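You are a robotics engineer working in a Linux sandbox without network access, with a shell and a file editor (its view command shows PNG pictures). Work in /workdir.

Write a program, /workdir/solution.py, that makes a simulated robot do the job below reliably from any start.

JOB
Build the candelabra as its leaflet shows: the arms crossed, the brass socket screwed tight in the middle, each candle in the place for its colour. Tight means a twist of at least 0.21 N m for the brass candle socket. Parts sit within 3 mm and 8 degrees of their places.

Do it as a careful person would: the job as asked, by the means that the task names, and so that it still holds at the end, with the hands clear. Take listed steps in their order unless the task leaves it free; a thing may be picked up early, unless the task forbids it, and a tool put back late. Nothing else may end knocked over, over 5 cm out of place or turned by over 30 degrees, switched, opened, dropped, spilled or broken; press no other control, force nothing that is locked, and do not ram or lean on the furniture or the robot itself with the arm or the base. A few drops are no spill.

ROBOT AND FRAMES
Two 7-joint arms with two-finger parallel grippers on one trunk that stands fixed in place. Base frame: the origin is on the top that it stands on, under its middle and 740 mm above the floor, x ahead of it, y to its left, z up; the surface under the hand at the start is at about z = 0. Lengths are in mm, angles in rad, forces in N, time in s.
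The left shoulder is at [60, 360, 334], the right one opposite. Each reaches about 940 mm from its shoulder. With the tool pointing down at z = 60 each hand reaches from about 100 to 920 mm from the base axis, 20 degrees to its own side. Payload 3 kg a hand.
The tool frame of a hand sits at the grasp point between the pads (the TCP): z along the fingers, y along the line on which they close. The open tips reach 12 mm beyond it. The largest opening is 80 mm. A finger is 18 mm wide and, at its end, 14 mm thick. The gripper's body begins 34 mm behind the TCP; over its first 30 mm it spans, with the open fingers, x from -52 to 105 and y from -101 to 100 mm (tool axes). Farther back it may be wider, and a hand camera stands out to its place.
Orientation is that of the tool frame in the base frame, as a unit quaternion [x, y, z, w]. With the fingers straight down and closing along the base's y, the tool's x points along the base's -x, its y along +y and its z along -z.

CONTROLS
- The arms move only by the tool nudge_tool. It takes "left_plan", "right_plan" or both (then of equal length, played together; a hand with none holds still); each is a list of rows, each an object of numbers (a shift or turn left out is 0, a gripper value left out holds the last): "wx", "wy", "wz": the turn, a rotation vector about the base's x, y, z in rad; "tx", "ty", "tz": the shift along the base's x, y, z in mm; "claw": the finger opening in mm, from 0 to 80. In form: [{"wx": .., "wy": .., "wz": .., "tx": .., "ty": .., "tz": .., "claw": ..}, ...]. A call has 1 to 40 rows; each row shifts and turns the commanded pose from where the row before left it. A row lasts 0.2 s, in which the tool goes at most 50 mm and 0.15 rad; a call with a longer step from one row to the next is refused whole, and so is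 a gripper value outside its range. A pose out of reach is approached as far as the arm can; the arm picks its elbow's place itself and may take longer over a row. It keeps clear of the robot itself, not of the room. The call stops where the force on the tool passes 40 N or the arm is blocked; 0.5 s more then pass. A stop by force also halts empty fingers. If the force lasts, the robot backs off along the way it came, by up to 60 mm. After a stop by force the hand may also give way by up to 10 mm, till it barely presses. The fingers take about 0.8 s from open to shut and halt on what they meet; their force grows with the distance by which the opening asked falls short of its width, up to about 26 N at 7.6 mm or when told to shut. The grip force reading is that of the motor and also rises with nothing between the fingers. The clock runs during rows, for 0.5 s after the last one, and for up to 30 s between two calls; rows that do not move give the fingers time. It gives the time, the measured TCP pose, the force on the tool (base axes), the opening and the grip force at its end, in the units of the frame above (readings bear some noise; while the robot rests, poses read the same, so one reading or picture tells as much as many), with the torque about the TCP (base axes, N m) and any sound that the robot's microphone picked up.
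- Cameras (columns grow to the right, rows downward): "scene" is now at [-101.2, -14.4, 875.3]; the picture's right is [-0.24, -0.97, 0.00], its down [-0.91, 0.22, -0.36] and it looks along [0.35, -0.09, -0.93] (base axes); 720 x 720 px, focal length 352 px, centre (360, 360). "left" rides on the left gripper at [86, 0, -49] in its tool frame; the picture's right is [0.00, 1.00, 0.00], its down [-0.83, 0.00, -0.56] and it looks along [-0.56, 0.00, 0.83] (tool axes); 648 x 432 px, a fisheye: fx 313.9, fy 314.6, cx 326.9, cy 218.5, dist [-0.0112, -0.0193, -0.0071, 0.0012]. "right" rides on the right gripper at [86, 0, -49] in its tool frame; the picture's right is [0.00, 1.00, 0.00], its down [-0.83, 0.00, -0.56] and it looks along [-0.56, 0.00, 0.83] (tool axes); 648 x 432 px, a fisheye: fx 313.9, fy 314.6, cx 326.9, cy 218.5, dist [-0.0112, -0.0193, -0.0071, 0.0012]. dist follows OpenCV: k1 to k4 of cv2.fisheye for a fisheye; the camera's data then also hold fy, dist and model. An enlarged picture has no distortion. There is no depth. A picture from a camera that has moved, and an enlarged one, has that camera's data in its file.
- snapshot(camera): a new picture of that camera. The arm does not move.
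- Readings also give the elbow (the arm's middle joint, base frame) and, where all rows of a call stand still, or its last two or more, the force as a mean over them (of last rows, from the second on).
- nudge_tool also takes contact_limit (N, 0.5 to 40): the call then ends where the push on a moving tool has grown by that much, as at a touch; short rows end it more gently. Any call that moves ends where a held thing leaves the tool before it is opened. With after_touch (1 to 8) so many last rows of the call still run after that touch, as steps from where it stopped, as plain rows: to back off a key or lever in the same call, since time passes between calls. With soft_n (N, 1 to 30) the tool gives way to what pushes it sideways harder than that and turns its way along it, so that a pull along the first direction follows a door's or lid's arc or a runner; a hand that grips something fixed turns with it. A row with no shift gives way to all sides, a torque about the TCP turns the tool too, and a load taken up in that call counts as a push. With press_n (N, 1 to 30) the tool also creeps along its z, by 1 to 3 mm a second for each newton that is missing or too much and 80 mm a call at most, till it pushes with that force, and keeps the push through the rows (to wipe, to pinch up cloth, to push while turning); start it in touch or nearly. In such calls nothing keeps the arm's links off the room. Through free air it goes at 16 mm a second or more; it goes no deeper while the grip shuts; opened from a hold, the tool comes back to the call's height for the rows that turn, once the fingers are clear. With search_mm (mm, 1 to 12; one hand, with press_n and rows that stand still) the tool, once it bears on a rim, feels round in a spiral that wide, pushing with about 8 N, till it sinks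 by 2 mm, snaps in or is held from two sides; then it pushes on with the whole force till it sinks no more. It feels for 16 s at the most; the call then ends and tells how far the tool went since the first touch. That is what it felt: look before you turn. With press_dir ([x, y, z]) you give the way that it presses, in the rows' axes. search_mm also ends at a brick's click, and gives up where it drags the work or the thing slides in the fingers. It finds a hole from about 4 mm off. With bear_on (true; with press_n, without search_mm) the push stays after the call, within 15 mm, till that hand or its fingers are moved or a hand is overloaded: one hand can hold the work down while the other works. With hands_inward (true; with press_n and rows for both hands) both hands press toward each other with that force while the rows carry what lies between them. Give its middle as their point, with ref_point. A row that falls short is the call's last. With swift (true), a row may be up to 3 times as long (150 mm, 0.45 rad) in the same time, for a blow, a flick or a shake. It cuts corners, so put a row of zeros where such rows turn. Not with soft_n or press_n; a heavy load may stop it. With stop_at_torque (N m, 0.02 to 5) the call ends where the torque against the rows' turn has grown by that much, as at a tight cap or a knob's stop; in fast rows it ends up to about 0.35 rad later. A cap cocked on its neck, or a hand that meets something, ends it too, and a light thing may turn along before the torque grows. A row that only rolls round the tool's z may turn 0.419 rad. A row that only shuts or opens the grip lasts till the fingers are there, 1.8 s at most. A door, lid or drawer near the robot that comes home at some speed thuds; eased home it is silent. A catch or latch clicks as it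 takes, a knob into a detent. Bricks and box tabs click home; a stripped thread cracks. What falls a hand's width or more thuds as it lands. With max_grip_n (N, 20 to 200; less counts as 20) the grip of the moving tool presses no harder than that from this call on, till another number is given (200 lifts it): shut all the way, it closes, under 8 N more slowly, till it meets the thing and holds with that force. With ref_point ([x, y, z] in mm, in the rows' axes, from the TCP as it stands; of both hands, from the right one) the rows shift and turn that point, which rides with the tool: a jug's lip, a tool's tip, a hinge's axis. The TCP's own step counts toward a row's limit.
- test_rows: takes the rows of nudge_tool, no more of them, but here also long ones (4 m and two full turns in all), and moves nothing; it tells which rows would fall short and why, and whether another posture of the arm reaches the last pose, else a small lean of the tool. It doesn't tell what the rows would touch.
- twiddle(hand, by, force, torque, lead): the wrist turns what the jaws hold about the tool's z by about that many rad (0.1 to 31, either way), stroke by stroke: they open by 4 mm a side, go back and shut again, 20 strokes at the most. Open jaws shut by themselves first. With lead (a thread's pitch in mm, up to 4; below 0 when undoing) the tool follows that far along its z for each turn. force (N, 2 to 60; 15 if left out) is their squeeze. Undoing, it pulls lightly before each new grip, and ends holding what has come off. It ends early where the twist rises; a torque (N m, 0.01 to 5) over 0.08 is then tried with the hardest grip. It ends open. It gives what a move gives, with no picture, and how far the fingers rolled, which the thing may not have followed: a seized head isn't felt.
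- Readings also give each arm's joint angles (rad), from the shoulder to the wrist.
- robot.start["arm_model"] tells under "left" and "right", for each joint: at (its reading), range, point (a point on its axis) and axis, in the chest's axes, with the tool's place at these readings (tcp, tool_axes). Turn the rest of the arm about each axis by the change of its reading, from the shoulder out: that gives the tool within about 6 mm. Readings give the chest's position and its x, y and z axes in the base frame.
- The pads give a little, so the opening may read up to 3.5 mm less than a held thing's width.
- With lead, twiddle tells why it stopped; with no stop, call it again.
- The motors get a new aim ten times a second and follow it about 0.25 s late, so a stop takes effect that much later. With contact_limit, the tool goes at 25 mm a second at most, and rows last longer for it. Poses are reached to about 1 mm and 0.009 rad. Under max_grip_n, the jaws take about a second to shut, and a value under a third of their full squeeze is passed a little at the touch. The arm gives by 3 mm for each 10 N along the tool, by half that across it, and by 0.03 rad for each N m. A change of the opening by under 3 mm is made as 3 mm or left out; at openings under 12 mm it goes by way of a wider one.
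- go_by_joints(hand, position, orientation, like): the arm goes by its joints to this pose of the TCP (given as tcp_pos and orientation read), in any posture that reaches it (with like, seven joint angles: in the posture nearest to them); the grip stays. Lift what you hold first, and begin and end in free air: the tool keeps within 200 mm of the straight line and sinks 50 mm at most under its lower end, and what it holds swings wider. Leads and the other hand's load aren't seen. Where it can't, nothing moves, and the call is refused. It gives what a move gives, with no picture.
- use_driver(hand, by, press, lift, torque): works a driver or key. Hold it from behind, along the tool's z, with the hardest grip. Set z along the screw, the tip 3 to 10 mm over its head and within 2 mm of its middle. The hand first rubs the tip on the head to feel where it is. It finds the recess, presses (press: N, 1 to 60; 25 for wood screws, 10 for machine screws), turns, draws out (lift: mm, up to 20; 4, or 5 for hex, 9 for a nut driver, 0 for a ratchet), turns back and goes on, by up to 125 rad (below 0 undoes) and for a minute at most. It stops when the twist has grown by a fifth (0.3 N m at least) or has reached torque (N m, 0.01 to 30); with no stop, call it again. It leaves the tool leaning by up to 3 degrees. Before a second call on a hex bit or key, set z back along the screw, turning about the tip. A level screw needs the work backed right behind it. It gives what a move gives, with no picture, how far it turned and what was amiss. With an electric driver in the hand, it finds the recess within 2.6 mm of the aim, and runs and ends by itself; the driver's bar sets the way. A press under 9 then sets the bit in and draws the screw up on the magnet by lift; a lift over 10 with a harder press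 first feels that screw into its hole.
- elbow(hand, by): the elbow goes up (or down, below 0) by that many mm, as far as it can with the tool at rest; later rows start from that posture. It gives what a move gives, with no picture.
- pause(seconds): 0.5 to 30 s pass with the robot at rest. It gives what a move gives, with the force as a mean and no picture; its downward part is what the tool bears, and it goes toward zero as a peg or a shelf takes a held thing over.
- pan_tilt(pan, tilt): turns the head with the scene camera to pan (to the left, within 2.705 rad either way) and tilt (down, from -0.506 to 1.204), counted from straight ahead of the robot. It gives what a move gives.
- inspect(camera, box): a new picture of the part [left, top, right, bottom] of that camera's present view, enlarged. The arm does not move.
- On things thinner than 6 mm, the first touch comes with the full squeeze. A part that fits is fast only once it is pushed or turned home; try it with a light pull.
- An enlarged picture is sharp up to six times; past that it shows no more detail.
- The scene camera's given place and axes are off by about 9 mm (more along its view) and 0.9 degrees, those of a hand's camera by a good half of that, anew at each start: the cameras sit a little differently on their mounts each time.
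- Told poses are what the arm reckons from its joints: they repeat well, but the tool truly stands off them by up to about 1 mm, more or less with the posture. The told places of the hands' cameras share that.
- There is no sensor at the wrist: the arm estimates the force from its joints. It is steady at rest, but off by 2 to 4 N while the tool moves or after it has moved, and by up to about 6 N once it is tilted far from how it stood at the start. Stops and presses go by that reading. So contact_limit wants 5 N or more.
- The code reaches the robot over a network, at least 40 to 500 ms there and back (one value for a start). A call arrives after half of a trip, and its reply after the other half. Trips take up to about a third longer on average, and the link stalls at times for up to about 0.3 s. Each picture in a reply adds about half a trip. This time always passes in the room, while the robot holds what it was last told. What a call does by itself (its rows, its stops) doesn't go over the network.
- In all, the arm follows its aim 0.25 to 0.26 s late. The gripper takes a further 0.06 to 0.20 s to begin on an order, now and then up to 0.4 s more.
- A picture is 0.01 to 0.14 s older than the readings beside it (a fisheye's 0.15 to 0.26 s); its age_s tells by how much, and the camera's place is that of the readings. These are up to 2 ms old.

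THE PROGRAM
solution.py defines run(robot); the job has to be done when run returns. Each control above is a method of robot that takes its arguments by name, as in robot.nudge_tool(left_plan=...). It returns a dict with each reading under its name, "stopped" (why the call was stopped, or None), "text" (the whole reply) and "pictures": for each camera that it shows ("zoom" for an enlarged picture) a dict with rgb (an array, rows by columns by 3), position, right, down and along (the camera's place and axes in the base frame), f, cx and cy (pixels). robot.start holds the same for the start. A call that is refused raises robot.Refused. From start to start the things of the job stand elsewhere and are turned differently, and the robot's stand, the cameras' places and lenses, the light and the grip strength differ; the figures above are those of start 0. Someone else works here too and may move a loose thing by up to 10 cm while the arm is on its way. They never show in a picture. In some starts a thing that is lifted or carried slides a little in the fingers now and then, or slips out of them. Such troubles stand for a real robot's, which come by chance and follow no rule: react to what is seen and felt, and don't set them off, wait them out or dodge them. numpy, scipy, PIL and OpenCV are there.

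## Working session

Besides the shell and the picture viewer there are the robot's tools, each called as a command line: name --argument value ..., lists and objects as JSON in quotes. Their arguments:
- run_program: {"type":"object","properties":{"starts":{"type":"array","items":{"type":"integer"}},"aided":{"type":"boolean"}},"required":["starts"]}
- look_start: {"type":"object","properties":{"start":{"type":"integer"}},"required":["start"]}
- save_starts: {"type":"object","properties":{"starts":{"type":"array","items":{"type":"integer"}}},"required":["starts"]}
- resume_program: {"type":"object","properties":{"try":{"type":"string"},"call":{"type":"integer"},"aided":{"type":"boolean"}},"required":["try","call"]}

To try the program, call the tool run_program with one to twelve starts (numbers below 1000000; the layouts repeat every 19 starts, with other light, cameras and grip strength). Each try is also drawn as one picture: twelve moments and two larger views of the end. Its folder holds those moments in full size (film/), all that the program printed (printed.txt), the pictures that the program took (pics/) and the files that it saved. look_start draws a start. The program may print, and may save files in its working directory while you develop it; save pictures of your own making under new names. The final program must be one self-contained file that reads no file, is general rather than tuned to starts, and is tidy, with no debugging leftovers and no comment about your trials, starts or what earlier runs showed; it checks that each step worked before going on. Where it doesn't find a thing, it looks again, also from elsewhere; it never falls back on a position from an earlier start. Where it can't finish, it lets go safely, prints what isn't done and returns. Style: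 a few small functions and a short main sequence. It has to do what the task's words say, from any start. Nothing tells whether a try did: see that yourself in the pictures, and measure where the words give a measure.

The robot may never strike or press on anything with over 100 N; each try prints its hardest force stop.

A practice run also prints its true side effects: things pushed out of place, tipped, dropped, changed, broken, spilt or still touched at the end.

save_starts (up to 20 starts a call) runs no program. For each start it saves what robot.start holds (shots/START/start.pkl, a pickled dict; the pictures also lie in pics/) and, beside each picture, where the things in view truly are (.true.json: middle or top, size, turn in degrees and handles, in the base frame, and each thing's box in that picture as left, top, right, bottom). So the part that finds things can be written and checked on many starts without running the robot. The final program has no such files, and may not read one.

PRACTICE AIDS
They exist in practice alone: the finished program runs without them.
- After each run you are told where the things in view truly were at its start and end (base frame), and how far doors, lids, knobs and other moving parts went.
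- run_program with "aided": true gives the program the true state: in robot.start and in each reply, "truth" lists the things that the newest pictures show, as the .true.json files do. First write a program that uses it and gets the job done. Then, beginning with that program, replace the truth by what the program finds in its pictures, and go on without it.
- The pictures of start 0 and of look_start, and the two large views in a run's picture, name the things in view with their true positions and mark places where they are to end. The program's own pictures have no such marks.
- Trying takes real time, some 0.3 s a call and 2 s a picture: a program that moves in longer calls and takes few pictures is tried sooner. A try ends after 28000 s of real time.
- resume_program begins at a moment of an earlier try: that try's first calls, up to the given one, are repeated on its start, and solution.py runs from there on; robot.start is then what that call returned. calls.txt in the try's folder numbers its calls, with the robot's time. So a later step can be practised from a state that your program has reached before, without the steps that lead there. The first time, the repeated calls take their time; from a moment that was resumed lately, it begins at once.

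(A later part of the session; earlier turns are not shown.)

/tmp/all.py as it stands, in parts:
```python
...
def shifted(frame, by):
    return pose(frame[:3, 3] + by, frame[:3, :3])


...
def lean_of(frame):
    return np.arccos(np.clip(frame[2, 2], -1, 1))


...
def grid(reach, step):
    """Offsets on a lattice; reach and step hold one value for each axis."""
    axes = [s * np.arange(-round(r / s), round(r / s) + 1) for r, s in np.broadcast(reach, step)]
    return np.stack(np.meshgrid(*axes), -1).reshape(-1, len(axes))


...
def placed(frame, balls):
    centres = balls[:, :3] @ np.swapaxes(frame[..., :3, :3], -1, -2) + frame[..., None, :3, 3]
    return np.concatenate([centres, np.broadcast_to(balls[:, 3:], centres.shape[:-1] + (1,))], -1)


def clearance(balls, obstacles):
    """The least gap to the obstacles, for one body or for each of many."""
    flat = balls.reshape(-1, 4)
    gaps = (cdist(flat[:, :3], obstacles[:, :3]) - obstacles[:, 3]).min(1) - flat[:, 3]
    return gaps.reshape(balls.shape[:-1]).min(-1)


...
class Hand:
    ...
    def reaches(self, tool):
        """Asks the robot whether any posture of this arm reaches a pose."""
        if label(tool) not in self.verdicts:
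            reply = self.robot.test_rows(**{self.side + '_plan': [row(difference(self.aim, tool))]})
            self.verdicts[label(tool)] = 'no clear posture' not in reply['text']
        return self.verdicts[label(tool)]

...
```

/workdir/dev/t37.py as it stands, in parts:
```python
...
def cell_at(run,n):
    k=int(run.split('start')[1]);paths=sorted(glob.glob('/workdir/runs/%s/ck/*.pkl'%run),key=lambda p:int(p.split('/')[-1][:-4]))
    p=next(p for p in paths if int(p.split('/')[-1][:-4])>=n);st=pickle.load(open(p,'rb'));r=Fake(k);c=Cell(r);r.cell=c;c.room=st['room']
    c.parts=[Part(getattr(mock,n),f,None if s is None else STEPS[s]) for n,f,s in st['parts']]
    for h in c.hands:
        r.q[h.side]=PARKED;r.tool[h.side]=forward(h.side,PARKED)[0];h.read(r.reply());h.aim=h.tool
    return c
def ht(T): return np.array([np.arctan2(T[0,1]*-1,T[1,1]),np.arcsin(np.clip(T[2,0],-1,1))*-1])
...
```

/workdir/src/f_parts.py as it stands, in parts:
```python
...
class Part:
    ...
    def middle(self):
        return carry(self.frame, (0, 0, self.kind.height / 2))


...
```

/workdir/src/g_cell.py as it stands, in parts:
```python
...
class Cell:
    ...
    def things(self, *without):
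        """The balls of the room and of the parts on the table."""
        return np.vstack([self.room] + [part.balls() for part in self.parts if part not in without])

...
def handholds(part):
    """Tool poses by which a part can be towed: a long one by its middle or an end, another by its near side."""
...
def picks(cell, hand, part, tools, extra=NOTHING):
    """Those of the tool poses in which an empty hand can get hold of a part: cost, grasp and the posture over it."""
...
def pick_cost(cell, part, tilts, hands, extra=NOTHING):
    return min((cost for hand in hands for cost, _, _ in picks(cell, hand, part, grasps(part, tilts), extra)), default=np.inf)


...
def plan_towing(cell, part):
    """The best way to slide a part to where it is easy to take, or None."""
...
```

```bash
cd /workdir; cat src/a_head.py src/d_arms.py src/e_hand.py src/f_parts.py
```

```text
"""Builds the candelabra of the leaflet with two arms and their hand cameras.

Lengths are in mm, angles in rad. A pose is a 4 x 4 matrix in the base frame.
"""
from collections import Counter
from copy import copy
from dataclasses import dataclass
from itertools import accumulate, chain as concatenated, groupby, islice, product

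import cv2
import numpy as np
from numpy.linalg import inv, norm
from scipy.optimize import least_squares
from scipy.sparse.csgraph import dijkstra
from scipy.spatial.distance import cdist
from scipy.spatial.transform import Rotation


class Setback(Exception):
    """A step went wrong in a way that another try may mend."""


# ---------------------------------------------------------------- geometry

def pose(at=(0, 0, 0), axes=np.eye(3)):
    result = np.eye(4)
    result[:3, :3], result[:3, 3] = axes, at
    return result


def turn(vector):
    return Rotation.from_rotvec(vector).as_matrix()


def about(axis, angle):
    """Rotation matrices about x (0), y (1) or z (2), for one angle or many."""
    i, j = (axis + 1) % 3, (axis + 2) % 3
    result = np.zeros(np.shape(angle) + (3, 3))
    result[..., axis, axis] = 1
    result[..., i, i] = result[..., j, j] = np.cos(angle)
    result[..., j, i], result[..., i, j] = np.sin(angle), -np.sin(angle)
    return result


def upright(at, yaw=0.0):
    return pose(at, about(2, yaw))


def shifted(frame, by):
    return pose(frame[:3, 3] + by, frame[:3, :3])


def raised(frame, by):
    return shifted(frame, (0, 0, by))


def rolled(frame, by):
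    return pose(frame[:3, 3], about(2, by) @ frame[:3, :3])


def carry(frame, points):
    return np.asarray(points) @ frame[:3, :3].T + frame[:3, 3]


def yaw_of(frame):
    return bearing(frame[:, 0])


def bearing(vector):
    return np.arctan2(vector[1], vector[0])


def lean_of(frame):
    return np.arccos(np.clip(frame[2, 2], -1, 1))


def unit(vectors):
    return vectors / np.maximum(norm(vectors, axis=-1, keepdims=True), 1e-9)


def difference(start, end):
    """The shift and the rotation vector that take one pose to another."""
    return np.r_[end[:3, 3] - start[:3, 3], Rotation.from_matrix(end[:3, :3] @ start[:3, :3].T).as_rotvec()]


def label(frame):
    return (np.round(frame, 2) + 0.0).tobytes()


def grid(reach, step):
    """Offsets on a lattice; reach and step hold one value for each axis."""
    axes = [s * np.arange(-round(r / s), round(r / s) + 1) for r, s in np.broadcast(reach, step)]
    return np.stack(np.meshgrid(*axes), -1).reshape(-1, len(axes))


# ---------------------------------------------------------------- the arms and the room they need

SIDES = {'right': -1, 'left': 1}
LOWEST = np.array([-2.862, -1.728, -2.862, 0.105, -2.862, -0.576, -3.648])
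HIGHEST = np.array([2.862, 1.728, 2.862, 3.037, 2.862, 3.124, 2.077])
PARKED = np.array([-0.95, -0.5, 0, 2.35, 0, 0.3, 0])
CROSSROADS = np.array([(swing, 0, 0, 2.0, 0, 1.15, roll) for swing in (-0.9, 0, 0.9) for roll in (-2, 0)])
RETREATS = np.array([[(0, 0, 4), (4, 0, 3)], [(3, 3, 3), (3, -3, 3)], [(0, 4, 3), (0, -4, 3)], [(2, 0, 4), (4, 0, 1)]])
SHOULDER, UPPER_ARM, FOREARM, WRIST = np.array([(60, -360, 334), (82.5, 0, 316), (-82.5, 0, 384), (-88, 0, 207)])


def chain(start, end, radius, count):
    """Balls in a row. Bodies are given as balls: x, y, z and radius."""
    return np.c_[np.linspace(start, end, count), np.full(count, radius)]


def placed(frame, balls):
    centres = balls[:, :3] @ np.swapaxes(frame[..., :3, :3], -1, -2) + frame[..., None, :3, 3]
    return np.concatenate([centres, np.broadcast_to(balls[:, 3:], centres.shape[:-1] + (1,))], -1)


def clearance(balls, obstacles):
    """The least gap to the obstacles, for one body or for each of many."""
    flat = balls.reshape(-1, 4)
    gaps = (cdist(flat[:, :3], obstacles[:, :3]) - obstacles[:, 3]).min(1) - flat[:, 3]
    return gaps.reshape(balls.shape[:-1]).min(-1)


FAR = 1e7
TABLE = np.array([(300, 0, -FAR, FAR)])
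TRUNK = np.vstack([chain((0, 0, 20), (0, 0, 800), 42, 22), [(40, 0, 80, 42)]]
                  + [chain((60, y, 30), (60, y, 250), 76, 6) for y in (-360, 360)]
                  + [chain((-20, y - 30, 40), (-20, y + 30, 40), 85, 2) for y in (-360, 360)]
                  + [chain((85, y - 35, -15), (85, y + 35, -15), 50, 3) for y in (-360, 360)])
COLUMNS = {side: chain((62, 354 * sign, 30), (62, 354 * sign, 334), 76, 11) for side, sign in SIDES.items()}
PALM = np.vstack([chain((0, -87, -51), (0, 87, -51), 17, 13), chain((0, -78, -82), (0, 78, -82), 28, 7),
                  [(94, 0, -65, 21), (60, 0, -84, 14), (0, 60, -140, 32), (0, -60, -140, 32)],
                  chain((-42, -7, -56), (-42, 7, -56), 13, 2), [(-38, 0, -76, 20)],
                  chain((0, 0, -140), (0, 0, -215), 48, 3)])


def fingers(gap):
    return np.array([(0, side * (gap / 2 + out), z, radius) for side in (-1, 1)
                     for out, z, radius in ((7, 5, 10), (8, -7, 11), (16, -24, 13))])


def pointing(heading, tilt=0.0):
    """Tool axes: the camera looks toward the heading, and the fingers lean that way by the tilt."""
    return about(2, heading) @ about(1, -tilt) @ np.diag([-1, 1, -1])


def forward(side, q):
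    """The tool's pose and the arm's balls for one set of joint angles or for many."""
    mirror = np.array([1, -SIDES[side], 1])
    turns = list(accumulate((about(axis, q[..., n]) for n, axis in enumerate((2, 1, 2, 1, 2, 1, 2))), np.matmul))
    elbow = SHOULDER + turns[2] @ UPPER_ARM
    wrist = elbow + turns[3] @ FOREARM
    tool = np.zeros(q.shape[:-1] + (4, 4)) + np.eye(4)
    tool[..., :3, :3], tool[..., :3, 3] = turns[6] * np.outer(mirror, mirror), (wrist + turns[5] @ WRIST) * mirror
    links = [(elbow, 95), (wrist, 60), (wrist + 75 * turns[5][..., 1], 50), (wrist - 75 * turns[5][..., 1], 50)]
    links += [(wrist + turns[3] @ (0, 0, -back), 72) for back in (110, 200, 290)]
    links += [(SHOULDER + turns[2] @ (0, 0, up), 85) for up in (110, 220)]
    return tool, np.stack([np.insert(centre * mirror, 3, radius, -1) for centre, radius in links], -2)


def inverse(side, tool):
    """All joint angles that reach a tool pose, in fine steps of the last joint."""
    mirror = np.array([1, -SIDES[side], 1])
    q7 = np.arange(LOWEST[6], HIGHEST[6], 0.02)
    hand = tool[:3, :3] * np.outer(mirror, mirror) @ about(2, -q7)
    span = tool[:3, 3] * mirror - hand @ WRIST - SHOULDER
    upper, fore = norm(UPPER_ARM), norm(FOREARM)
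    with np.errstate(invalid='ignore'):
        q4 = np.arccos(((span ** 2).sum(1) - upper ** 2 - fore ** 2) / (2 * upper * fore))
        q4 += np.arctan2(UPPER_ARM[0], UPPER_ARM[2]) - np.arctan2(FOREARM[0], FOREARM[2])
        in_forearm, in_hand = about(1, -q4) @ UPPER_ARM + FOREARM, np.einsum('nji,nj->ni', hand, span)
        roll = np.arcsin(-in_hand[:, 1] / in_forearm[:, 0])
    found = []
    for q5, sign in product((roll, np.pi - roll), (1, -1)):
        q6 = np.arctan2(in_forearm[:, 0] * np.cos(q5), in_forearm[:, 2]) - np.arctan2(in_hand[:, 0], in_hand[:, 2])
        arm = hand @ about(1, -q6) @ about(2, -q5) @ about(1, -q4)
        found.append(np.c_[np.arctan2(sign * arm[:, 1, 2], sign * arm[:, 0, 2]), sign * np.arccos(np.clip(arm[:, 2, 2], -1, 1)),
                           np.arctan2(sign * arm[:, 2, 1], -sign * arm[:, 2, 0]), q4, q5, q6, q7])
    q = (np.vstack(found) - LOWEST) % (2 * np.pi) + LOWEST
    return q[((q > LOWEST + 0.04) & (q < HIGHEST - 0.04)).all(1)]


def own_room(side, tool, arm):
    """How far the wrist and the palm stay outside the margins that the robot keeps around its bases."""
    palm = clearance(placed(tool, PALM), np.vstack(list(COLUMNS.values())))
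    return np.minimum(clearance(arm[..., 1:2, :], COLUMNS[side]) - 94, palm - 22)


def posture(side, tool, obstacles, near=None):
    """The easiest clear joint angles for a tool pose, with their strain; infinite strain if there are none."""
    q = inverse(side, tool)[::2]
    if len(q):
        arm = forward(side, q)[1]
        room = own_room(side, tool, arm)
        strain = 5 * np.maximum(0.35 - np.minimum(q - LOWEST, HIGHEST - q), 0).sum(1) + 0.1 * np.maximum(20 - room, 0)
        strain += 0.4 * abs(q[:, [2, 4]]).sum(1) + 0.1 * abs(q[:, 6]) + 3 * np.maximum(1 - q[:, 3], 0)
        order = np.argsort(strain if near is None else strain + 2 * abs(q - near).sum(1))
        few = order[((room > -15) & (arm[:, 0, 2] > 330))[order]][:24:2]
        for n in few[clearance(arm[few], obstacles) > 8] if len(few) else ():
            return q[n], strain[n]
    return None, np.inf


def retreats(side, q, direction, obstacles):
    """The postures on the way as the tool backs off along a line."""
    tool = forward(side, q)[0]
    for far in (50, 110, 180, 280):
        q = posture(side, shifted(tool, far * unit(direction)), obstacles, q)[0]
        if q is None:
            return
        yield q


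def shortest(stops, tolls, room, margin):
    """The quickest way over the stops from the first to the second that keeps the margin where it can, or None."""
    need = np.minimum(room(stops) - 3, margin)
    lengths = cdist(stops, stops, 'chebyshev') + tolls + tolls[:, None]
    while True:
        before, way = dijkstra(lengths, indices=0, return_predecessors=True)[1], [1]
        while way[0] > 0:
            way.insert(0, before[way[0]])
        if way[0] < 0:
            return None
        for a, b in zip(way, way[1:]):
            if (room(np.linspace(stops[a], stops[b], int(lengths[a, b] / 0.07))) < need[[a, b]].min(0)).any():
                lengths[a, b] = lengths[b, a] = 0
                break
        else:
            return stops[way]


def route(side, start, goal, obstacles, load):
    """A clear way between two postures, as postures between which the joints go straight, or None."""
    def room(q):
        tool, arm = forward(side, q)
        body = np.concatenate([arm, placed(tool, np.vstack([PALM, load]))], -2)
        return np.concatenate([clearance(body[..., None, :], obstacles), own_room(side, tool, arm)[..., None] + 10], -1)

    chance, usual = np.random.default_rng(0), [start, goal, *CROSSROADS[room(CROSSROADS).min(1) > 8]]
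    for margin, directions in zip((20, 15, 10, 5), RETREATS):
        usual += [q for end, direction in product((start, goal), directions)
                  for q in retreats(side, end, direction, obstacles) if room(q).min() > 4]
        detours = np.clip(chance.choice(usual, 60) + chance.normal(0, 0.4, (60, 7)), LOWEST + 0.2, HIGHEST - 0.2)
        stops = np.vstack([usual, detours[room(detours).min(1) > 25]])
        way = shortest(stops, np.where(np.arange(len(stops)) < len(usual), 0.3, 1.5), room, margin)
        if way is not None:
            return way
# ---------------------------------------------------------------- a hand

def row(step):
    return dict(zip(('tx', 'ty', 'tz', 'wx', 'wy', 'wz'), map(float, step)))


class Hand:
    """One arm with its gripper and its camera."""

    def __init__(self, robot, side):
        self.robot, self.side = robot, side
        self.shoulder = SHOULDER * (1, -SIDES[side], 1)
        self.read(robot.start)
        self.aim, self.hover = self.tool, 0
        self.lens = robot.start['pictures'][side]
        self.camera = inv(self.tool) @ View(self.lens, np.eye(4)).told
        self.mount = np.eye(4)
        self.part = self.hold = self.span = None
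        self.verdicts = {}

    def read(self, reply):
        at, turned, self.joints, self.force, self.torque, self.gap = (
            np.array(reply['%s_%s' % (self.side, name)]) for name in
            ('tcp_pos', 'orientation', 'joint angles', 'ft_force', 'wrist_torque', 'finger_gap'))
        self.tool = pose(at, Rotation.from_quat(turned).as_matrix())

    def call(self, control, **arguments):
        reply = getattr(self.robot, control)(**arguments)
        self.read(reply)
        reply['stopped'] = reply['stopped'] or 'out of reach' in reply['text']
        if reply['stopped']:
            self.aim = self.tool
        if self.part and (self.gap < 0.6 * self.span or 'left the tool' in reply['text']):
            kind, self.part = self.part.kind, None
            self.jaws(self.span + 12)
            raise Setback('the %s slipped out of the fingers' % kind.name)
        return reply

    def nudge(self, rows, **options):
        return self.call('nudge_tool', **{self.side + '_plan': rows}, **options)['stopped']

    def follow(self, poses, step=25, rest=0, **options):
        """Goes straight from pose to pose, step mm a row. Tells whether it came through without a stop."""
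        rows = []
        for goal in poses:
            way, self.aim = difference(self.aim, goal), goal
            count = int(min(max(norm(way[:3]) / step, norm(way[3:]) / min(step / 150, 0.14)) + 1, 36))
            rows += [row(way / count)] * count
        rows += [{'tx': 0}] * rest
        return not any(self.nudge(rows[n:n + 40], **options) for n in range(0, len(rows), 40))

    def glide(self, goal, step=25, rest=0, **options):
        return self.follow([goal], step, rest, **options)

    def probe(self, depth, step, limit):
        """Goes straight down till the push has grown by the limit. Tells whether it went the whole depth."""
        start = self.aim
        through = self.glide(raised(start, -depth), step, contact_limit=limit)
        self.aim = raised(start, -depth if through else (self.tool - start)[2, 3])
        return through

    def feel_in(self, push):
        """Feels round for the hole while the held part bears on its rim."""
        self.nudge([{'tx': 0}] * 2, press_n=push, search_mm=3)
        self.aim = self.tool

    def lift(self):
        """Goes straight up to the height from which the hand came down."""
        if self.aim[2, 3] < self.hover - 1:
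            self.glide(raised(self.aim, self.hover - self.aim[2, 3]), 15)

    def go(self, q, goal):
        """Asks the robot to go to a pose by its joints. Tells whether it agreed."""
        try:
            self.call('go_by_joints', hand=self.side, position=goal[:3, 3].tolist(), like=q.tolist(),
                      orientation=Rotation.from_matrix(goal[:3, :3]).as_quat().tolist())
        except self.robot.Refused:
            return False
        return True

    def swing(self, start, end, goal=None):
        """Goes from posture to posture, in stages so short that the tool keeps near the straight line."""
        poses = forward(self.side, np.linspace(start, end, 15))[0]
        path, goal = poses[:, :3, 3], poses[-1] if goal is None else goal
        bowed = norm(path - np.linspace(path[0], path[-1], 15), axis=1).max() > 150 or path[:, 2].min() < path[[0, -1], 2].min() - 35
        if bowed or not self.go(end, goal):
            if bowed or abs(end - start).max() > 0.5:
                self.swing(start, (start + end) / 2)
                return self.swing((start + end) / 2, end, goal)
            self.follow([poses[7], goal], 30)
        if norm(self.tool - goal) > 10:
            self.aim = self.tool
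            raise Setback('the %s arm did not get through' % self.side)
        self.aim = goal

    def reaches(self, tool):
        """Asks the robot whether any posture of this arm reaches a pose."""
        if label(tool) not in self.verdicts:
            reply = self.robot.test_rows(**{self.side + '_plan': [row(difference(self.aim, tool))]})
            self.verdicts[label(tool)] = 'no clear posture' not in reply['text']
        return self.verdicts[label(tool)]

    def jaws(self, opening, **options):
        self.nudge([{'claw': float(np.clip(opening, 0, 80))}], **options)

    def rest(self, seconds=0.5):
        self.call('pause', seconds=seconds)

    def overview(self):
        return View(self.robot.snapshot(camera=self.side)['pictures'][self.side], self.mount)

    def look(self, point, radius):
        """An enlarged view of the ball around a point."""
        lens = View(self.lens, self.mount)
        local = carry(lens.frame @ inv(self.tool @ self.camera @ self.mount), point)
        half = np.clip(radius * lens.pixels_per_mm(local), 54, 200)
        x, y = np.clip(lens.project(local), half, np.array(lens.rgb.shape[1::-1]) - half)
        reply = self.robot.inspect(camera=self.side, box=[int(x - half), int(y - half), int(x + half), int(y + half)])
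        return View(reply['pictures']['zoom'], self.mount)

    def load(self):
        """The fingers and what they hold, as balls in the tool frame."""
        return np.vstack([fingers(self.gap)] + ([placed(self.hold, self.part.kind.balls)] if self.part else []))

    def body(self, joints=None):
        tool, arm = forward(self.side, self.joints if joints is None else joints)
        return np.vstack([arm, np.r_[self.shoulder, 125], placed(tool, np.vstack([PALM, self.load()]))])

    def heading_to(self, point):
        return bearing(point - self.shoulder)

    def parked(self):
        return norm(self.tool - forward(self.side, PARKED)[0]) < 15
# ---------------------------------------------------------------- the parts and the leaflet's steps

@dataclass(eq=False)
class Kind:
    name: str
    shape: object
    balls: np.ndarray
    height: float
    width: float        # between the fingers
    grip: float         # height on the part of the pads' middle
    tint: tuple         # shares of red, green and blue
    keyed: bool = False
    ends: tuple = ()    # where a long part can be held besides


@dataclass(eq=False)
class Part:
    kind: Kind
    frame: np.ndarray
    seat: object = None
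    vetted: bool = False    # known to stay in easy reach

    def balls(self):
        return placed(self.frame, self.kind.balls)

    def lies(self):
        return bool(lean_of(self.frame) > 0.6)

    def on_side(self):
        return bool(0.6 < lean_of(self.frame) < 2.6)

    def stubby(self):
        """Tells whether it lies and fits between the fingers lengthwise too."""
        return self.on_side() and not self.kind.ends

    def opening(self):
        return np.hypot(self.kind.width, self.kind.height * self.stubby()) + 16

    def middle(self):
        return carry(self.frame, (0, 0, self.kind.height / 2))


@dataclass(eq=False)
class Seat:
    """A part's place in the frame of the foot, and the peg or cup that takes it."""
    kind: Kind
    place: np.ndarray
    peg: object
    level: float        # height of the place over the peg's origin
    entry: float        # height of the peg's top over the place
    drop: float = 0.0   # how far the part has to slide by itself, since the peg would meet the palm
    thread: float = 0.0  # how far it has to be screwed down
    arm: object = None  # the seat of the arm that carries this one


SILVER, BRASS, WOOD = (0.34, 0.33, 0.33), (0.44, 0.365, 0.195), (0.48, 0.29, 0.23)


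def post(low, high, radius, count):
    return chain((0, 0, low), (0, 0, high), radius, count)


def arm_kind(name, reach):
    ends = [(x, 0, z, radius) for x in (-reach, reach) for z, radius in ((4, 13), (19, 6))]
    balls = np.vstack([chain((-reach, 0, 4), (reach, 0, 4), 7, reach // 6), ends, [(0, 0, 2, 14)]])
    return Kind(name, arm_shape(reach), balls, 9, 28, 11, SILVER, True, ((-reach, 0, 4), (reach, 0, 4)))


def candle_kind(colour, tint):
    return Kind(colour + ' candle', TAPER, post(8, 86, 11, 8), 90, 21, 67, tint, ends=((0, 0, 15), (0, 0, 67)))


FOOT = Kind('foot', Compound((BASE, 0), (STEM, 0)),
            np.vstack([post(35, 128, 6.5, 13), [(0, 0, 5, 26)], np.insert(ring(38, 0)[0][::6], 3, 19, 1)]), 134, 9, 106, SILVER, True)
LONG_BEAD = Kind('long bead', bead_shape(10.55, 12.95, 34), post(10, 24, 14, 3), 34, 26, 21, WOOD)
ROUND_BEAD = Kind('round bead', bead_shape(10.12, 16.41, 26), post(13, 13, 17, 1), 26, 33, 15, WOOD)
ARMS = LONG_ARM, SHORT_ARM = arm_kind('long arm', 100), arm_kind('short arm', 68)
COLLAR = Kind('brass collar', RING, post(6, 6, 13.5, 1), 12, 24, 11, BRASS)
PAN = Kind('drip pan', DISH, np.insert(ring(15, 3)[0][::8], 3, 10, 1), 9, 46, 11, SILVER)
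BRASS_SOCKET = Kind('brass socket', socket_shape(15, 11.85), post(10, 29, 17, 3), 40, 30, 26, BRASS)
SILVER_SOCKET = Kind('silver socket', socket_shape(13.75, 11.85), post(10, 29, 16, 3), 40, 27.5, 26, SILVER)
CANDLES = RED, CREAM, ORANGE = (candle_kind('red', (0.6, 0.2, 0.2)), candle_kind('cream', (0.36, 0.34, 0.3)),
                                candle_kind('orange', (0.58, 0.29, 0.13)))
RACK = Kind('rack', Block(230, 48, 0, 26), np.vstack([chain((-104, y, 13), (104, y, 13), 16, 13) for y in (-12, 12)]), 26, 48, 13, (0.4, 0.33, 0.27), True)


def rests(kind):
    """The poses about the origin in which a kind of part can rest on the table."""
    rolls = [(0, 0)] + [(np.pi / 2, kind.width / 2)] * (kind not in (FOOT, RACK, PAN))
    rolls += [(np.pi, kind.height)] * (kind in (PAN, BRASS_SOCKET, SILVER_SOCKET)) + [(2.18, 16.6)] * (kind in ARMS)
    return [pose((0, np.sin(roll) * kind.height / 2, level), about(0, roll)) for roll, level in rolls]


def leaflet_steps():
    """The seats in the leaflet's order. The long arm lies along x and the short one along y."""
    steps, z, palm = [], 29.9, 33
    for kind in (LONG_BEAD, LONG_ARM, ROUND_BEAD, SHORT_ARM, COLLAR, PAN, BRASS_SOCKET):
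        place = upright((0, 0, z), np.pi / 2 * (kind is SHORT_ARM))
        drop = max(FOOT.height - z - kind.grip - palm, 0)
        steps.append(Seat(kind, place, FOOT.shape, z, FOOT.height - z, drop, 5 * (kind is BRASS_SOCKET)))
        z += 3 if kind is PAN else kind.height
    ends = [(arm, arm.place @ pose((x, 0, 0))) for arm, reach in ((steps[1], 100), (steps[3], 68)) for x in (reach, -reach)]
    steps += [Seat(PAN, raised(end, 9), ARM_END, 9, 16, arm=arm) for arm, end in ends]
    steps += [Seat(SILVER_SOCKET, raised(end, 12), Compound((DISH, 0), (PIN, 0)), 3, 13, arm=arm) for arm, end in ends]
    cups = [(RED, steps[6]), (CREAM, steps[-2]), (CREAM, steps[-1]), (ORANGE, steps[-4]), (ORANGE, steps[-3])]
    return steps + [Seat(kind, raised(cup.place, 18), cup.kind.shape, 18, 22, arm=cup.arm) for kind, cup in cups]


STEPS = leaflet_steps()
KINDS = list(dict.fromkeys([FOOT, RACK] + [seat.kind for seat in STEPS]))
```

```bash
cd /workdir/dev; cat mock.py t37.py wrap.py
```

```text
"""kinematic dry run: python mock.py run_dir ..."""
import glob,sys,pickle,numpy as np
np.set_printoptions(suppress=True,precision=2,linewidth=170)
for f in sorted(glob.glob('/workdir/src/*.py')): exec(compile(open(f).read(),f,'exec'),globals())
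import time,json,builtins
class Refused(Exception): pass
CORE=np.vstack([chain((0,-77.3,-54),(0,77.3,-54),17,13),[(76.5,0,-68.4,18)],chain((-33.9,-7,-51.7),(-33.9,7,-51.7),10,2)])
class Fake:
    Refused=Refused
    def __init__(s,k):
        s.start=pickle.load(open('/workdir/shots/%d/start.pkl'%(k%19),'rb'));s.t=0;s.n=0;s.oracle=0;s.hits=[];s.turned=0
        s.q={h:np.array(s.start[h+'_joint angles']) for h in SIDES};s.gap={h:80. for h in SIDES}
        s.tool={h:pose(s.start[h+'_tcp_pos'],Rotation.from_quat(s.start[h+'_orientation']).as_matrix()) for h in SIDES}
    def reply(s,stopped=None):
        s.n+=1;r=dict(stopped=stopped,text='')
        for h in SIDES: r.update({h+'_tcp_pos':s.tool[h][:3,3],h+'_orientation':Rotation.from_matrix(s.tool[h][:3,:3]).as_quat(),h+'_joint angles':s.q[h],h+'_ft_force':[0,0,0],h+'_wrist_torque':[0,0,0],h+'_finger_gap':s.gap[h]})
        return r
    def check(s,h,tool,q,what):
        c=s.cell;hand=next(x for x in c.hands if x.side==h)
        body=np.vstack([forward(h,q)[1],placed(tool,PALM)])
        g=clearance(body,np.vstack([TABLE,c.things(hand.part,c.handled),c.other(hand).body()]))
        if g<0: s.hits.append((s.n,what,round(float(g)),tool[:3,3].round(),[p.kind.name for p in c.parts if clearance(body,p.balls())<0],int(clearance(body[:,None],np.vstack([TABLE,c.things(hand.part,c.handled),c.other(hand).body()])).argmin())))
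    def go_by_joints(s,hand,position,orientation,like):
        like=np.array(like)
        for q in np.linspace(s.q[hand],like,8): s.check(hand,forward(hand,q)[0],q,'joints')
        s.t+=1.8+abs(like-s.q[hand]).max()*.9;s.q[hand]=like;s.tool[hand]=pose(position,Rotation.from_quat(orientation).as_matrix());return s.reply()
    def nudge_tool(s,left_plan=None,right_plan=None,**k):
        h='left' if left_plan else 'right';T=s.tool[h];stop=None
        for r in left_plan or right_plan:
            d=np.array([r.get(c,0) for c in('tx','ty','tz','wx','wy','wz')]);assert norm(d[:3])<=50 and norm(d[3:])<=.15,d
            T=pose(T[:3,3]+d[:3],turn(d[3:])@T[:3,:3]);s.t+=.2
            if 'claw' in r: s.gap[h]=r['claw'] or s.gripped(h);s.t+=.7
            if 'stop_at_torque' in k:
                s.turned-=d[5]
                if s.turned>25: stop='torque';break
        qs=inverse(h,T)
        if not len(qs): s.hits.append((s.n,'unreachable',0))
        else:
            q=posture(h,T,np.vstack([TABLE,TRUNK]),s.q[h])[0]
            if q is None or abs(q-s.q[h]).max()>1 and 'stop_at_torque' not in k and abs(yaw_of(T@inv(s.tool[h])))<.3: s.hits.append((s.n,'jump',s.q[h].round(2),None if q is None else q.round(2)));q=qs[abs(qs-s.q[h]).max(1).argmin()]
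            s.q[h]=q
        s.tool[h]=T;s.check(h,T,s.q[h],'nudge');s.t+=1;return s.reply(stop)
    def gripped(s,h):
        p=s.cell.handled;return (p.kind.height if abs(p.frame[:3,2]@s.tool[h][:3,1])>.7 else p.kind.width)-1
    def pause(s,seconds): s.t+=seconds+.5;return s.reply()
    def test_rows(s,left_plan=None,right_plan=None):
        s.oracle+=1;s.t+=.3;h='left' if left_plan else 'right';r=(left_plan or right_plan)[0];d=np.array([r[c] for c in('tx','ty','tz','wx','wy','wz')])
        T=s.tool[h];T=pose(T[:3,3]+d[:3],turn(d[3:])@T[:3,:3]);B=placed(T,CORE);B=B[B[:,2]<330]
        bad=len(B) and (cdist(B[:,:2],[(63.2,353.7),(63.2,-353.7)])-B[:,3:]).min()<107.8
        return dict(text='no clear posture' if bad else '')
def locate(cell,hand,part): pass
def measure_peg(cell,hand,seat,yaw): hand.robot.t+=6;return upright(cell.place(seat)[:3,3],yaw)
def sighted(hand,kind,place): return place
def orient(cell):
    if not next(lookouts(cell,cell.foot.middle()),None): raise Setback('no lookout')
def track_foot(cell):
    if not next(vantages(cell,cell.ready_first(),lambda hand:[cell.foot.frame[:3,3]]),None): raise Setback('no vantage')
def survey(cell,kinds): cell.parts+=[p for p in cell.all if p not in cell.parts]
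def prepare(cell):
    r=cell.hands[0].robot;r.cell=cell;rise(cell);cell.room=ST['room'];cell.all=[Part(globals()[n],f) for n,f,s in ST['parts']];survey(cell,0)
    n=ST['room'][:,3].argmax();cell.room=np.vstack([TRUNK,ST['room'][n]+(8+7*OLD,0,0,0),ST['room'][n+1:]])
_sa=set_aside
def set_aside(cell,part,*a):
    was=part.frame[:2,3];_sa(cell,part,*a);print('  aside',part.kind.name,was.round(),'->',part.frame[:2,3].round(),'lies' if part.lies() else '')
_tr=travel
def travel(cell,hand,q,goal=None):
    try: _tr(cell,hand,q,goal)
    except Setback: print('  travel failed',sys._getframe(1).f_code.co_name,hand.side,hand.tool[:3,3],hand.joints,q);raise
_dr=slide
def slide(cell,m,o): print('  drag',m.part.kind.name,m.part.frame[:2,3].round(),'->',m.goal[:2,3].round(),round(m.cost,1));_dr(cell,m,o);m.part.frame=m.goal;m.part.vetted=False
def tighten(hand): return .3 if hand.robot.turned>25 else 0
_re=rehearse
def rehearse(cell,foot):
    c=_re(cell,foot);print('  rehearse',foot[:2,3].round(),round(yaw_of(foot),2),round(c,2));return c
_po=put_on
def put_on(cell,move,seat): _po(cell,move,seat);LOG.append('%s%.1f'%(move.hand.side[0],move.cost))
_ps=plan_stroke
def plan_stroke(cell,socket):
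    m=_ps(cell,socket);print('  stroke',m and (m.hand.side,round(difference(socket.frame,m.goal)[5],2),round(m.cost,1)));return m
if __name__=='__main__':
    for a in sys.argv[1:]:
        k=int(a.split('start')[1]);paths=sorted(glob.glob('/workdir/runs/%s/ck/*.pkl'%a),key=lambda p:int(p.split('/')[-1][:-4]))
        ST=pickle.load(open(paths[-1] if a.startswith('012') else paths[0],'rb'));LOG=[];OLD=a<'016'
        print('==',a);r=Fake(k);t=time.process_time();run(r)
        print('  ',' '.join(LOG));print('   sim %d s, calls %d, oracle %d, cpu %d s'%(r.t,r.n,r.oracle,time.process_time()-t),'hits',*[h for h in r.hits if h[1]!='jump'][:8],sep='\n      ')
from mock import *
import mock
def cell_at(run,n):
    k=int(run.split('start')[1]);paths=sorted(glob.glob('/workdir/runs/%s/ck/*.pkl'%run),key=lambda p:int(p.split('/')[-1][:-4]))
    p=next(p for p in paths if int(p.split('/')[-1][:-4])>=n);st=pickle.load(open(p,'rb'));r=Fake(k);c=Cell(r);r.cell=c;c.room=st['room']
    c.parts=[Part(getattr(mock,n),f,None if s is None else STEPS[s]) for n,f,s in st['parts']]
    for h in c.hands:
        r.q[h.side]=PARKED;r.tool[h.side]=forward(h.side,PARKED)[0];h.read(r.reply());h.aim=h.tool
    return c
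def ht(T): return np.array([np.arctan2(T[0,1]*-1,T[1,1]),np.arcsin(np.clip(T[2,0],-1,1))*-1])
if __name__=='__main__':
  for run,n,at in(('022_start51',802,(457,-24)),('022_start52',131,(37,143)),('022_start56',445,(387,-59)),('022_start56',209,(161,-380)),('022_start56',306,(287,-83)),('022_start57',792,(616,-153)),('022_start59',1312,(367,-104)),('022_start67',100,(92,-465)),('022_start53',1122,(138,320))):
    c=cell_at(run,n);p=min(c.parts,key=lambda p:norm(p.middle()[:2]-at));t=time.time()
    print(run,p.kind.name,p.middle().round(),'lean %.2f'%lean_of(p.frame),'pick %.1f'%pick_cost(c,p,TILTS,c.hands),'handholds',[len(picks(c,h,p,handholds(p))) for h in c.hands],end=' ')
    m=plan_towing(c,p);print(m and (m.hand.side,round(float(m.cost),1),ht(p.frame@m.grasp),(m.goal-p.frame)[:2,3]),'%.0f s'%(time.time()-t))
"""development wrapper: loads src/, logs calls and fits"""
import glob,time,pickle,os,traceback,numpy as np,cv2
np.set_printoptions(suppress=True,precision=2,linewidth=220)
G={'__name__':'sol'}
import sys,types
mod=types.ModuleType('sol');sys.modules['sol']=mod;G=mod.__dict__
for f in sorted(glob.glob('/workdir/src/*.py')): exec(compile(open(f).read(),f,'exec'),G)
S=types.SimpleNamespace(n=0,t=0,out=None,t0=time.time(),views=0,fits=[])
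def say(*a):
    if S.out is None: S.out=open('log.txt','w')
    print('%4d %6.1f|'%(S.n,S.t),*a,file=S.out,flush=True)
class Robot:
    def __init__(s,robot): s.r=robot;s.start=robot.start;s.Refused=robot.Refused
    def __getattr__(s,name):
        def call(**k):
            if S.t>S.cap: raise Capped()
            side=k.get('hand') or next((h for h in('left','right') if h+'_plan' in k),None) or getattr(s,'last')
            s.__dict__['last']=side
            d={a:(np.round(b,2).tolist() if isinstance(b,(list,float)) else b) for a,b in k.items() if not a.endswith('_plan') and a not in('hand','orientation','like')}
            if side and side+'_plan' in k:
                P=k[side+'_plan'];d['rows']=len(P);d['by']=np.array([sum(r.get(c,0) for r in P) for c in('tx','ty','tz','wx','wy','wz')])
                if any('claw' in r for r in P): d['claw']=[round(r['claw'],1) for r in P if 'claw' in r][-1]
            try: r=getattr(s.r,name)(**k)
            except s.r.Refused as e: S.n+=1;say(name,side,d,'REFUSED',e);raise
            S.n+=1;S.t=r.get('time',S.t)
            for p in (r.get('pictures') or {}).values(): p['n']=S.n
            extra=[l for l in r['text'].split('\n') if l and not l.startswith(('left_','right_','chest','head','time','left joints allow','right joints allow'))]
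            if name=='test_rows':
                if 'no clear posture' in r['text']: say('oracle no',side[0],d['by'])
                return r
            extra=[l for l in extra if not (r['stopped'] and l in str(r['stopped']))]
            if name in('inspect','snapshot') or name=='pause' and k['seconds']<1: return r
            if 'time' in r and side: say(name[:5],side[0],' '.join('%s=%s'%kv for kv in d.items()),'->',r[side+'_tcp_pos'],'F',r[side+'_ft_force'],'T',r[side+'_wrist_torque'],'gap',r[side+'_finger_gap'],r[side+'_finger_force'],
                ('q %s'%np.array(r[side+'_joint angles'])) if name in('go_by_joints','twiddle') else '',('STOPPED '+str(r['stopped']).replace('the force on the tool changed by as much as was asked; the commanded pose now lies on the row\'s line, as far along as the tool got','contact')) if r['stopped'] else '',' / '.join(extra))
            else: say(name,side,d,' / '.join(extra)[:300])
            return r
        return call
    last=None
V=G['View'];init=V.__init__
def vinit(s,p,m): init(s,p,m);s.n=p.get('n',0);s.picture=p
V.__init__=vinit
def draw(view,shape,frame,name):
    im=view.rgb.copy()
    for u in G['model_edges'](shape,frame,view)[2]: cv2.circle(im,(int(u[0]*16),int(u[1]*16)),20,(0,255,0),-1,cv2.LINE_AA,4)
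    cv2.putText(im,'%d %s'%(view.n,name),(5,28),0,.9,(255,255,0),2);os.makedirs('ov',exist_ok=True);S.views+=1
    cv2.imwrite('ov/%04d_%d.jpg'%(view.n,S.views),im[...,::-1])
def describe(T): return '%s yaw %.3f lean %.3f'%(T[:3,3],G['yaw_of'](T),G['lean_of'](T))
def keep(tag,view,**k):
    p={a:b for a,b in view.picture.items() if a!='rgb'};p['jpg']=cv2.imencode('.jpg',view.rgb,[1,95,cv2.IMWRITE_JPEG_SAMPLING_FACTOR,cv2.IMWRITE_JPEG_SAMPLING_FACTOR_444])[1]
    with open('log.pkl','ab') as f: pickle.dump(dict(tag=tag,pic=p,frame=view.frame,cover=view.cover,**k),f)
class Capped(Exception): pass
S.cap=2200;S.setbacks=0
def guarded(main):
    def run(robot):
        try: main(Robot(robot))
        except Exception: say(traceback.format_exc());print(traceback.format_exc()[-150:])
        finally: print('sim %d setbacks %d'%(S.t,S.setbacks));say('real',round(time.time()-S.t0),'cpu',round(time.process_time()))
    return run
def trace():
    fit0,refine0=G['fit'],G['refine'];depth=[0]
    names={id(v.shape):k for k,v in G.items() if isinstance(v,G['Kind'])}
    def caller():
        f=sys._getframe(2)
        while f.f_code.co_name in('measure','<listcomp>','<genexpr>'): f=f.f_back
        return f.f_code.co_name
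    def fit(shape,frames,view,*a,**k):
        depth[0]+=1;T,s=fit0(shape,frames,view,*a,**k);depth[0]-=1;c=caller();name=names.get(id(shape),'peg');S.best=max(S.best,s) if c=='identify' else 0
        if c not in QUIET:
            say('   fit',c,name,'pic',view.n,describe(T),'moved',T[:3,3]-frames[0][:3,3],'seen %.2f'%s);draw(view,shape,T,'%s %s %.2f'%(c,name,s));keep(c,view,name=name,T=T,guess=frames[0],seen=s)
        return T,s
    def refine(shape,frame,views,*a,**k):
        T,s=refine0(shape,frame,views,*a,**k)
        if not depth[0]:
            c=caller();name=names.get(id(shape),'peg')
            if c not in QUIET: say('   refine',c,name,describe(T),'moved',T[:3,3]-frame[:3,3],'seen %.2f'%s);draw(views[-1],shape,T,'%s %s %.2f'%(c,name,s));keep(c+'_near',views[-1],name=name,T=T,guess=frame,seen=s)
        return T,s
    G['fit'],G['refine']=fit,refine
QUIET={'identify'}
def _identify(cell,hand,overview,blob,kinds,hidden,f=G['identify']):
    p=f(cell,hand,overview,blob,kinds,hidden)
    say('   blob',overview.on_level(G['box_centre'](blob),15)[:2],hidden,p and (p.kind.name,describe(p.frame),'%.2f'%S.best));S.best=0;return p
G['identify']=_identify;S.best=0
import builtins
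def _print(*a):
    say('PRINT',*a)
    if a[0].startswith('Setback'): S.setbacks+=1
    else: builtins.print(' '.join(map(str,a))[:110])
G['print']=_print
trace()

def checkpoint(cell,tag=''):
    os.makedirs('ck',exist_ok=True);names={v:k for k,v in G.items() if isinstance(v,G['Kind'])}
    st=dict(n=S.n,tag=tag,room=cell.room,parts=[(names[p.kind],p.frame,G['STEPS'].index(p.seat) if p.seat else None) for p in cell.parts],
      hands=[dict(mount=h.mount,aim=h.aim,lens=h.lens,camera=h.camera,hold=h.hold,part=None if h.part is None else cell.parts.index(h.part)) for h in cell.hands])
    for h in st['hands']: h['lens']={**h['lens'],'rgb':np.broadcast_to(np.uint8(0),(432,648,3))[:,:,:0].copy()}
    pickle.dump(st,open('ck/%d.pkl'%S.n,'wb'));say('CHECKPOINT',S.n,tag)
def restore(robot,run,n):
    st=pickle.load(open(glob.glob('/workdir/runs/%s*/ck/%d.pkl'%(run,n))[0],'rb'));S.n=st['n']
    start=dict(robot.start)
    if 'left_tcp_pos' not in start: start=robot.r.pause(seconds=.5);S.n+=1
    robot.start={**start,'pictures':{s:h['lens'] for s,h in zip(G['SIDES'],st['hands'])}}
    cell=G['Cell'](robot);cell.room=st['room'];cell.parts=[G['Part'](G[k],f,None if s is None else G['STEPS'][s]) for k,f,s in st['parts']]
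    for h,d in zip(cell.hands,st['hands']):
        h.__dict__.update(d);h.part=None if d['part'] is None else cell.parts[d['part']]
    return cell

def traced(name,text):
    f=G[name]
    def g(*a,**k):
        say(name.upper(),text(*a,**k));return f(*a,**k)
    G[name]=g
traced('fill',lambda cell,seat:'%d %s'%(G['STEPS'].index(seat),seat.kind.name))
traced('slide',lambda cell,m,o:'%s %s cost %.1f at %s -> %s'%(m.hand.side,m.part.kind.name,m.cost,m.part.frame[:2,3],m.goal[:3,3]));traced('topple',lambda cell,part:part.kind.name)
def _rc(cell,f=G['recover']):
    checkpoint(cell,'recover');f(cell)
G['recover']=_rc
traced('screw',lambda *a:'');traced('recover',lambda *a:'');traced('withdraw',lambda *a:'')
traced('set_aside',lambda cell,part,*a:'%s %s'%(part.kind.name,describe(part.frame)))
traced('take',lambda cell,m:'%s %s cost %.1f at %s -> %s'%(m.hand.side,m.part.kind.name,m.cost,m.part.frame[:2,3],m.goal[:3,3]))
def _mr(cell,f=G['make_room']):
    if not cell.site_ready: checkpoint(cell,'surveyed')
    f(cell)
G['make_room']=_mr
def _re(cell,foot,f=G['rehearse']):
    c=f(cell,foot);say('   rehearse',describe(foot),'%.2f'%c);return c
G['rehearse']=_re
```

```bash
cd /workdir/dev; cat > t38.py <<'E'
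from t37 import *
for run,n,at in(('022_start56',0,(175,-381)),('022_start56',209,(161,-380)),('022_start67',0,(92,-465))):
    c=cell_at(run,n);p=min(c.parts,key=lambda p:norm(p.middle()[:2]-at));t=time.time()
    print(run,p.kind.name,p.middle().round(),'lean %.2f'%lean_of(p.frame),'pick %.1f'%pick_cost(c,p,TILTS,c.hands),'handholds',[len(picks(c,h,p,handholds(p))) for h in c.hands])
    for o in c.parts:
        if o is not p and norm((o.middle()-p.middle())[:2])<200: print('   near',o.kind.name,o.middle().round(),round(lean_of(o.frame),2))
    for h in c.hands:
        for cost,g,q in sorted(picks(c,h,p,handholds(p)),key=lambda x:x[0])[:12]: print('   hold',h.side,round(cost,1),ht(p.frame@g),h.reaches(p.frame@g))
    def passable(by):
        x, y, _ = p.middle() + by
        gaps = clearance(placed(np.linspace(p.frame, shifted(p.frame, by), 12), p.kind.balls), c.things(p))
        return by.any() and x > 150 and abs(y) <= max(abs(p.middle()[1]), 450) and gaps.min() > min(gaps[0] - 2, 2)
    trial=copy(c);trial.parts=[o for o in c.parts if o is not p]
    print([(by[:2].tolist(),round(float(pick_cost(trial,Part(p.kind,shifted(p.frame,by)),TILTS[::2],c.hands)),1)) for by in filter(passable, grid((140, 140, 0), 70))])
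    m=plan_towing(c,p);print(m and (m.hand.side,round(float(m.cost),1),ht(p.frame@m.grasp),(m.goal-p.frame)[:2,3]),'%.0f s'%(time.time()-t))
E
OMP_NUM_THREADS=1 python -u t38.py; grep -E "PRINT|SLIDE|DRAG|TOPPLE|INJECT|Error|SET_ASIDE" ../runs/022_start56/log.txt | cut -c1-170 | head -40
```

```text
022_start56 drip pan [ 175. -381.    4.] lean 0.00 pick 6.9 handholds [16, 0]
   near drip pan [ 268. -488.    4.] 0.0
   hold right 4.5 [-0.26 -0.9 ] True
   hold right 4.6 [ 0.  -0.9] True
   hold right 4.6 [-0.52 -0.9 ] True
   hold right 5.0 [ 0.26 -0.9 ] True
   hold right 6.5 [-0.79 -0.9 ] True
   hold right 6.9 [ 0.52 -0.9 ] True
   hold right 7.4 [-2.62  0.5 ] False
   hold right 7.6 [-1.05 -0.9 ] True
   hold right 7.8 [ 0.79 -0.9 ] False
   hold right 8.5 [-2.62  0.25] False
   hold right 8.6 [2.88 0.25] False
   hold right 8.6 [2.36 0.25] False
[([70, 0], 2.1), ([140, 0], 2.2), ([0, 70], 3.4), ([70, 70], 0.9), ([140, 70], 0.5), ([0, 140], 1.4), ([70, 140], 0.6), ([140, 140], 0.5)]
('right', 6.0, array([ 0. , -0.9]), array([70., 70.])) 14 s
022_start56 drip pan [ 160. -380.    4.] lean 0.00 pick inf handholds [11, 0]
   near drip pan [ 268. -488.    4.] 0.0
   hold right 7.9 [-0.26 -0.9 ] False
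   hold right 8.0 [-0.52 -0.9 ] False
   hold right 8.1 [ 0.  -0.9] False
   hold right 8.6 [ 0.26 -0.9 ] False
   hold right 9.5 [-0.79 -0.9 ] False
   hold right 9.5 [2.88 0.5 ] False
   hold right 9.6 [ 0.52 -0.9 ] False
   hold right 9.8 [3.14 0.5 ] False
   hold right 9.8 [-2.88  0.5 ] False
   hold right 10.1 [2.62 0.5 ] False
   hold right 10.3 [-2.62  0.5 ] False
[([0, -70], 7.6), ([70, -70], 2.8), ([70, 0], 2.0), ([140, 0], 1.1), ([0, 70], 5.9), ([70, 70], 1.5), ([140, 70], 0.5), ([0, 140], 1.3), ([70, 140], 0.6), ([140, 140], 0.5)]
None 12 s
022_start67 drip pan [  93. -466.    4.] lean 0.00 pick 7.6 handholds [10, 0]
   near silver socket [ 266. -413.   20.] 0.0
   hold right 5.1 [-1.31 -0.9 ] True
   hold right 5.2 [-1.05 -0.9 ] True
   hold right 5.4 [-1.57 -0.9 ] True
   hold right 6.8 [-0.79 -0.9 ] True
   hold right 7.7 [-1.83 -0.9 ] True
   hold right 8.5 [2.36 0.5 ] True
   hold right 9.2 [1.83 0.25] False
   hold right 9.4 [2.09 0.25] False
   hold right 9.4 [2.36 0.25] False
   hold right 9.5 [1.57 0.25] False
[([70, 0], 4.8), ([140, 0], 2.7)]
('right', 6.8, array([-1.31, -0.9 ]), array([140.,   0.])) 2 s
 122  149.4| SET_ASIDE long arm [112.46 -46.21   0.  ] yaw 1.403 lean 0.000
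 139  193.1| SET_ASIDE drip pan [ 175.09 -380.9     0.  ] yaw -0.000 lean 0.000
 157  201.2| DRAG right drip pan cost 5.3 at [ 175.09 -380.9 ] -> [ 245.09 -310.9     0.  ]
 166  227.4| PRINT Setback: the fingers missed the drip pan
 179  241.7| SET_ASIDE drip pan [ 411.71 -254.16    0.  ] yaw 0.000 lean 0.000
 201  282.1| SET_ASIDE drip pan [ 160.24 -379.52    0.  ] yaw -0.000 lean 0.000
 209  292.1| PRINT Setback: no way to move the drip pan
 243  331.5| SET_ASIDE brass socket [434.81 352.16  15.  ] yaw -0.271 lean 1.571
 259  362.1| SET_ASIDE brass socket [435.36 399.27  15.  ] yaw 1.823 lean 1.571
 278  391.6| SET_ASIDE silver socket [ 336.7  -121.73    0.  ] yaw -0.000 lean 0.000
 286  401.2| PRINT Setback: the silver socket is not where it was
 306  425.8| SET_ASIDE silver socket [ 59.22 447.85  13.75] yaw -2.745 lean 1.571
 306  425.8| PRINT Setback: no way to move the silver socket
 382  538.5| SET_ASIDE drip pan [ 160.46 -379.51    0.  ] yaw -0.000 lean 0.000
 388  538.5| PRINT Setback: no way to move the drip pan
 433  607.5| INJECT way long arm [420.8 -76.2 202.6]
 433  607.5| PRINT Setback: injected
 445  620.2| SET_ASIDE long arm [386.5  -58.82   0.  ] yaw 1.210 lean 0.000
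 445  620.2| PRINT Setback: no way to move the long arm
 453  632.0| SET_ASIDE long arm [386.5  -58.82   0.  ] yaw 1.210 lean 0.000
 453  632.0| PRINT Setback: no way to move the long arm
 461  643.9| SET_ASIDE long arm [386.5  -58.82   0.  ] yaw 1.210 lean 0.000
 461  643.9| PRINT Setback: no way to move the long arm
 519  729.5| SET_ASIDE long arm [386.68 -58.65   0.  ] yaw 1.210 lean 0.000
 519  729.5| PRINT Setback: no way to move the long arm
 527  741.5| SET_ASIDE drip pan [ 160.37 -379.39    0.  ] yaw -0.000 lean 0.000
 532  741.5| DRAG right drip pan cost 8.0 at [ 160.37 -379.39] -> [ 300.37 -309.39    0.  ]
 537  754.1| PRINT Setback: the fingers did not get around the drip pan
 537  754.1| PRINT Not done (gave up): long arm, round bead, short arm, brass collar, drip pan, brass socket, drip pan, drip pan, drip pan, drip pan, silver socket, silve
```

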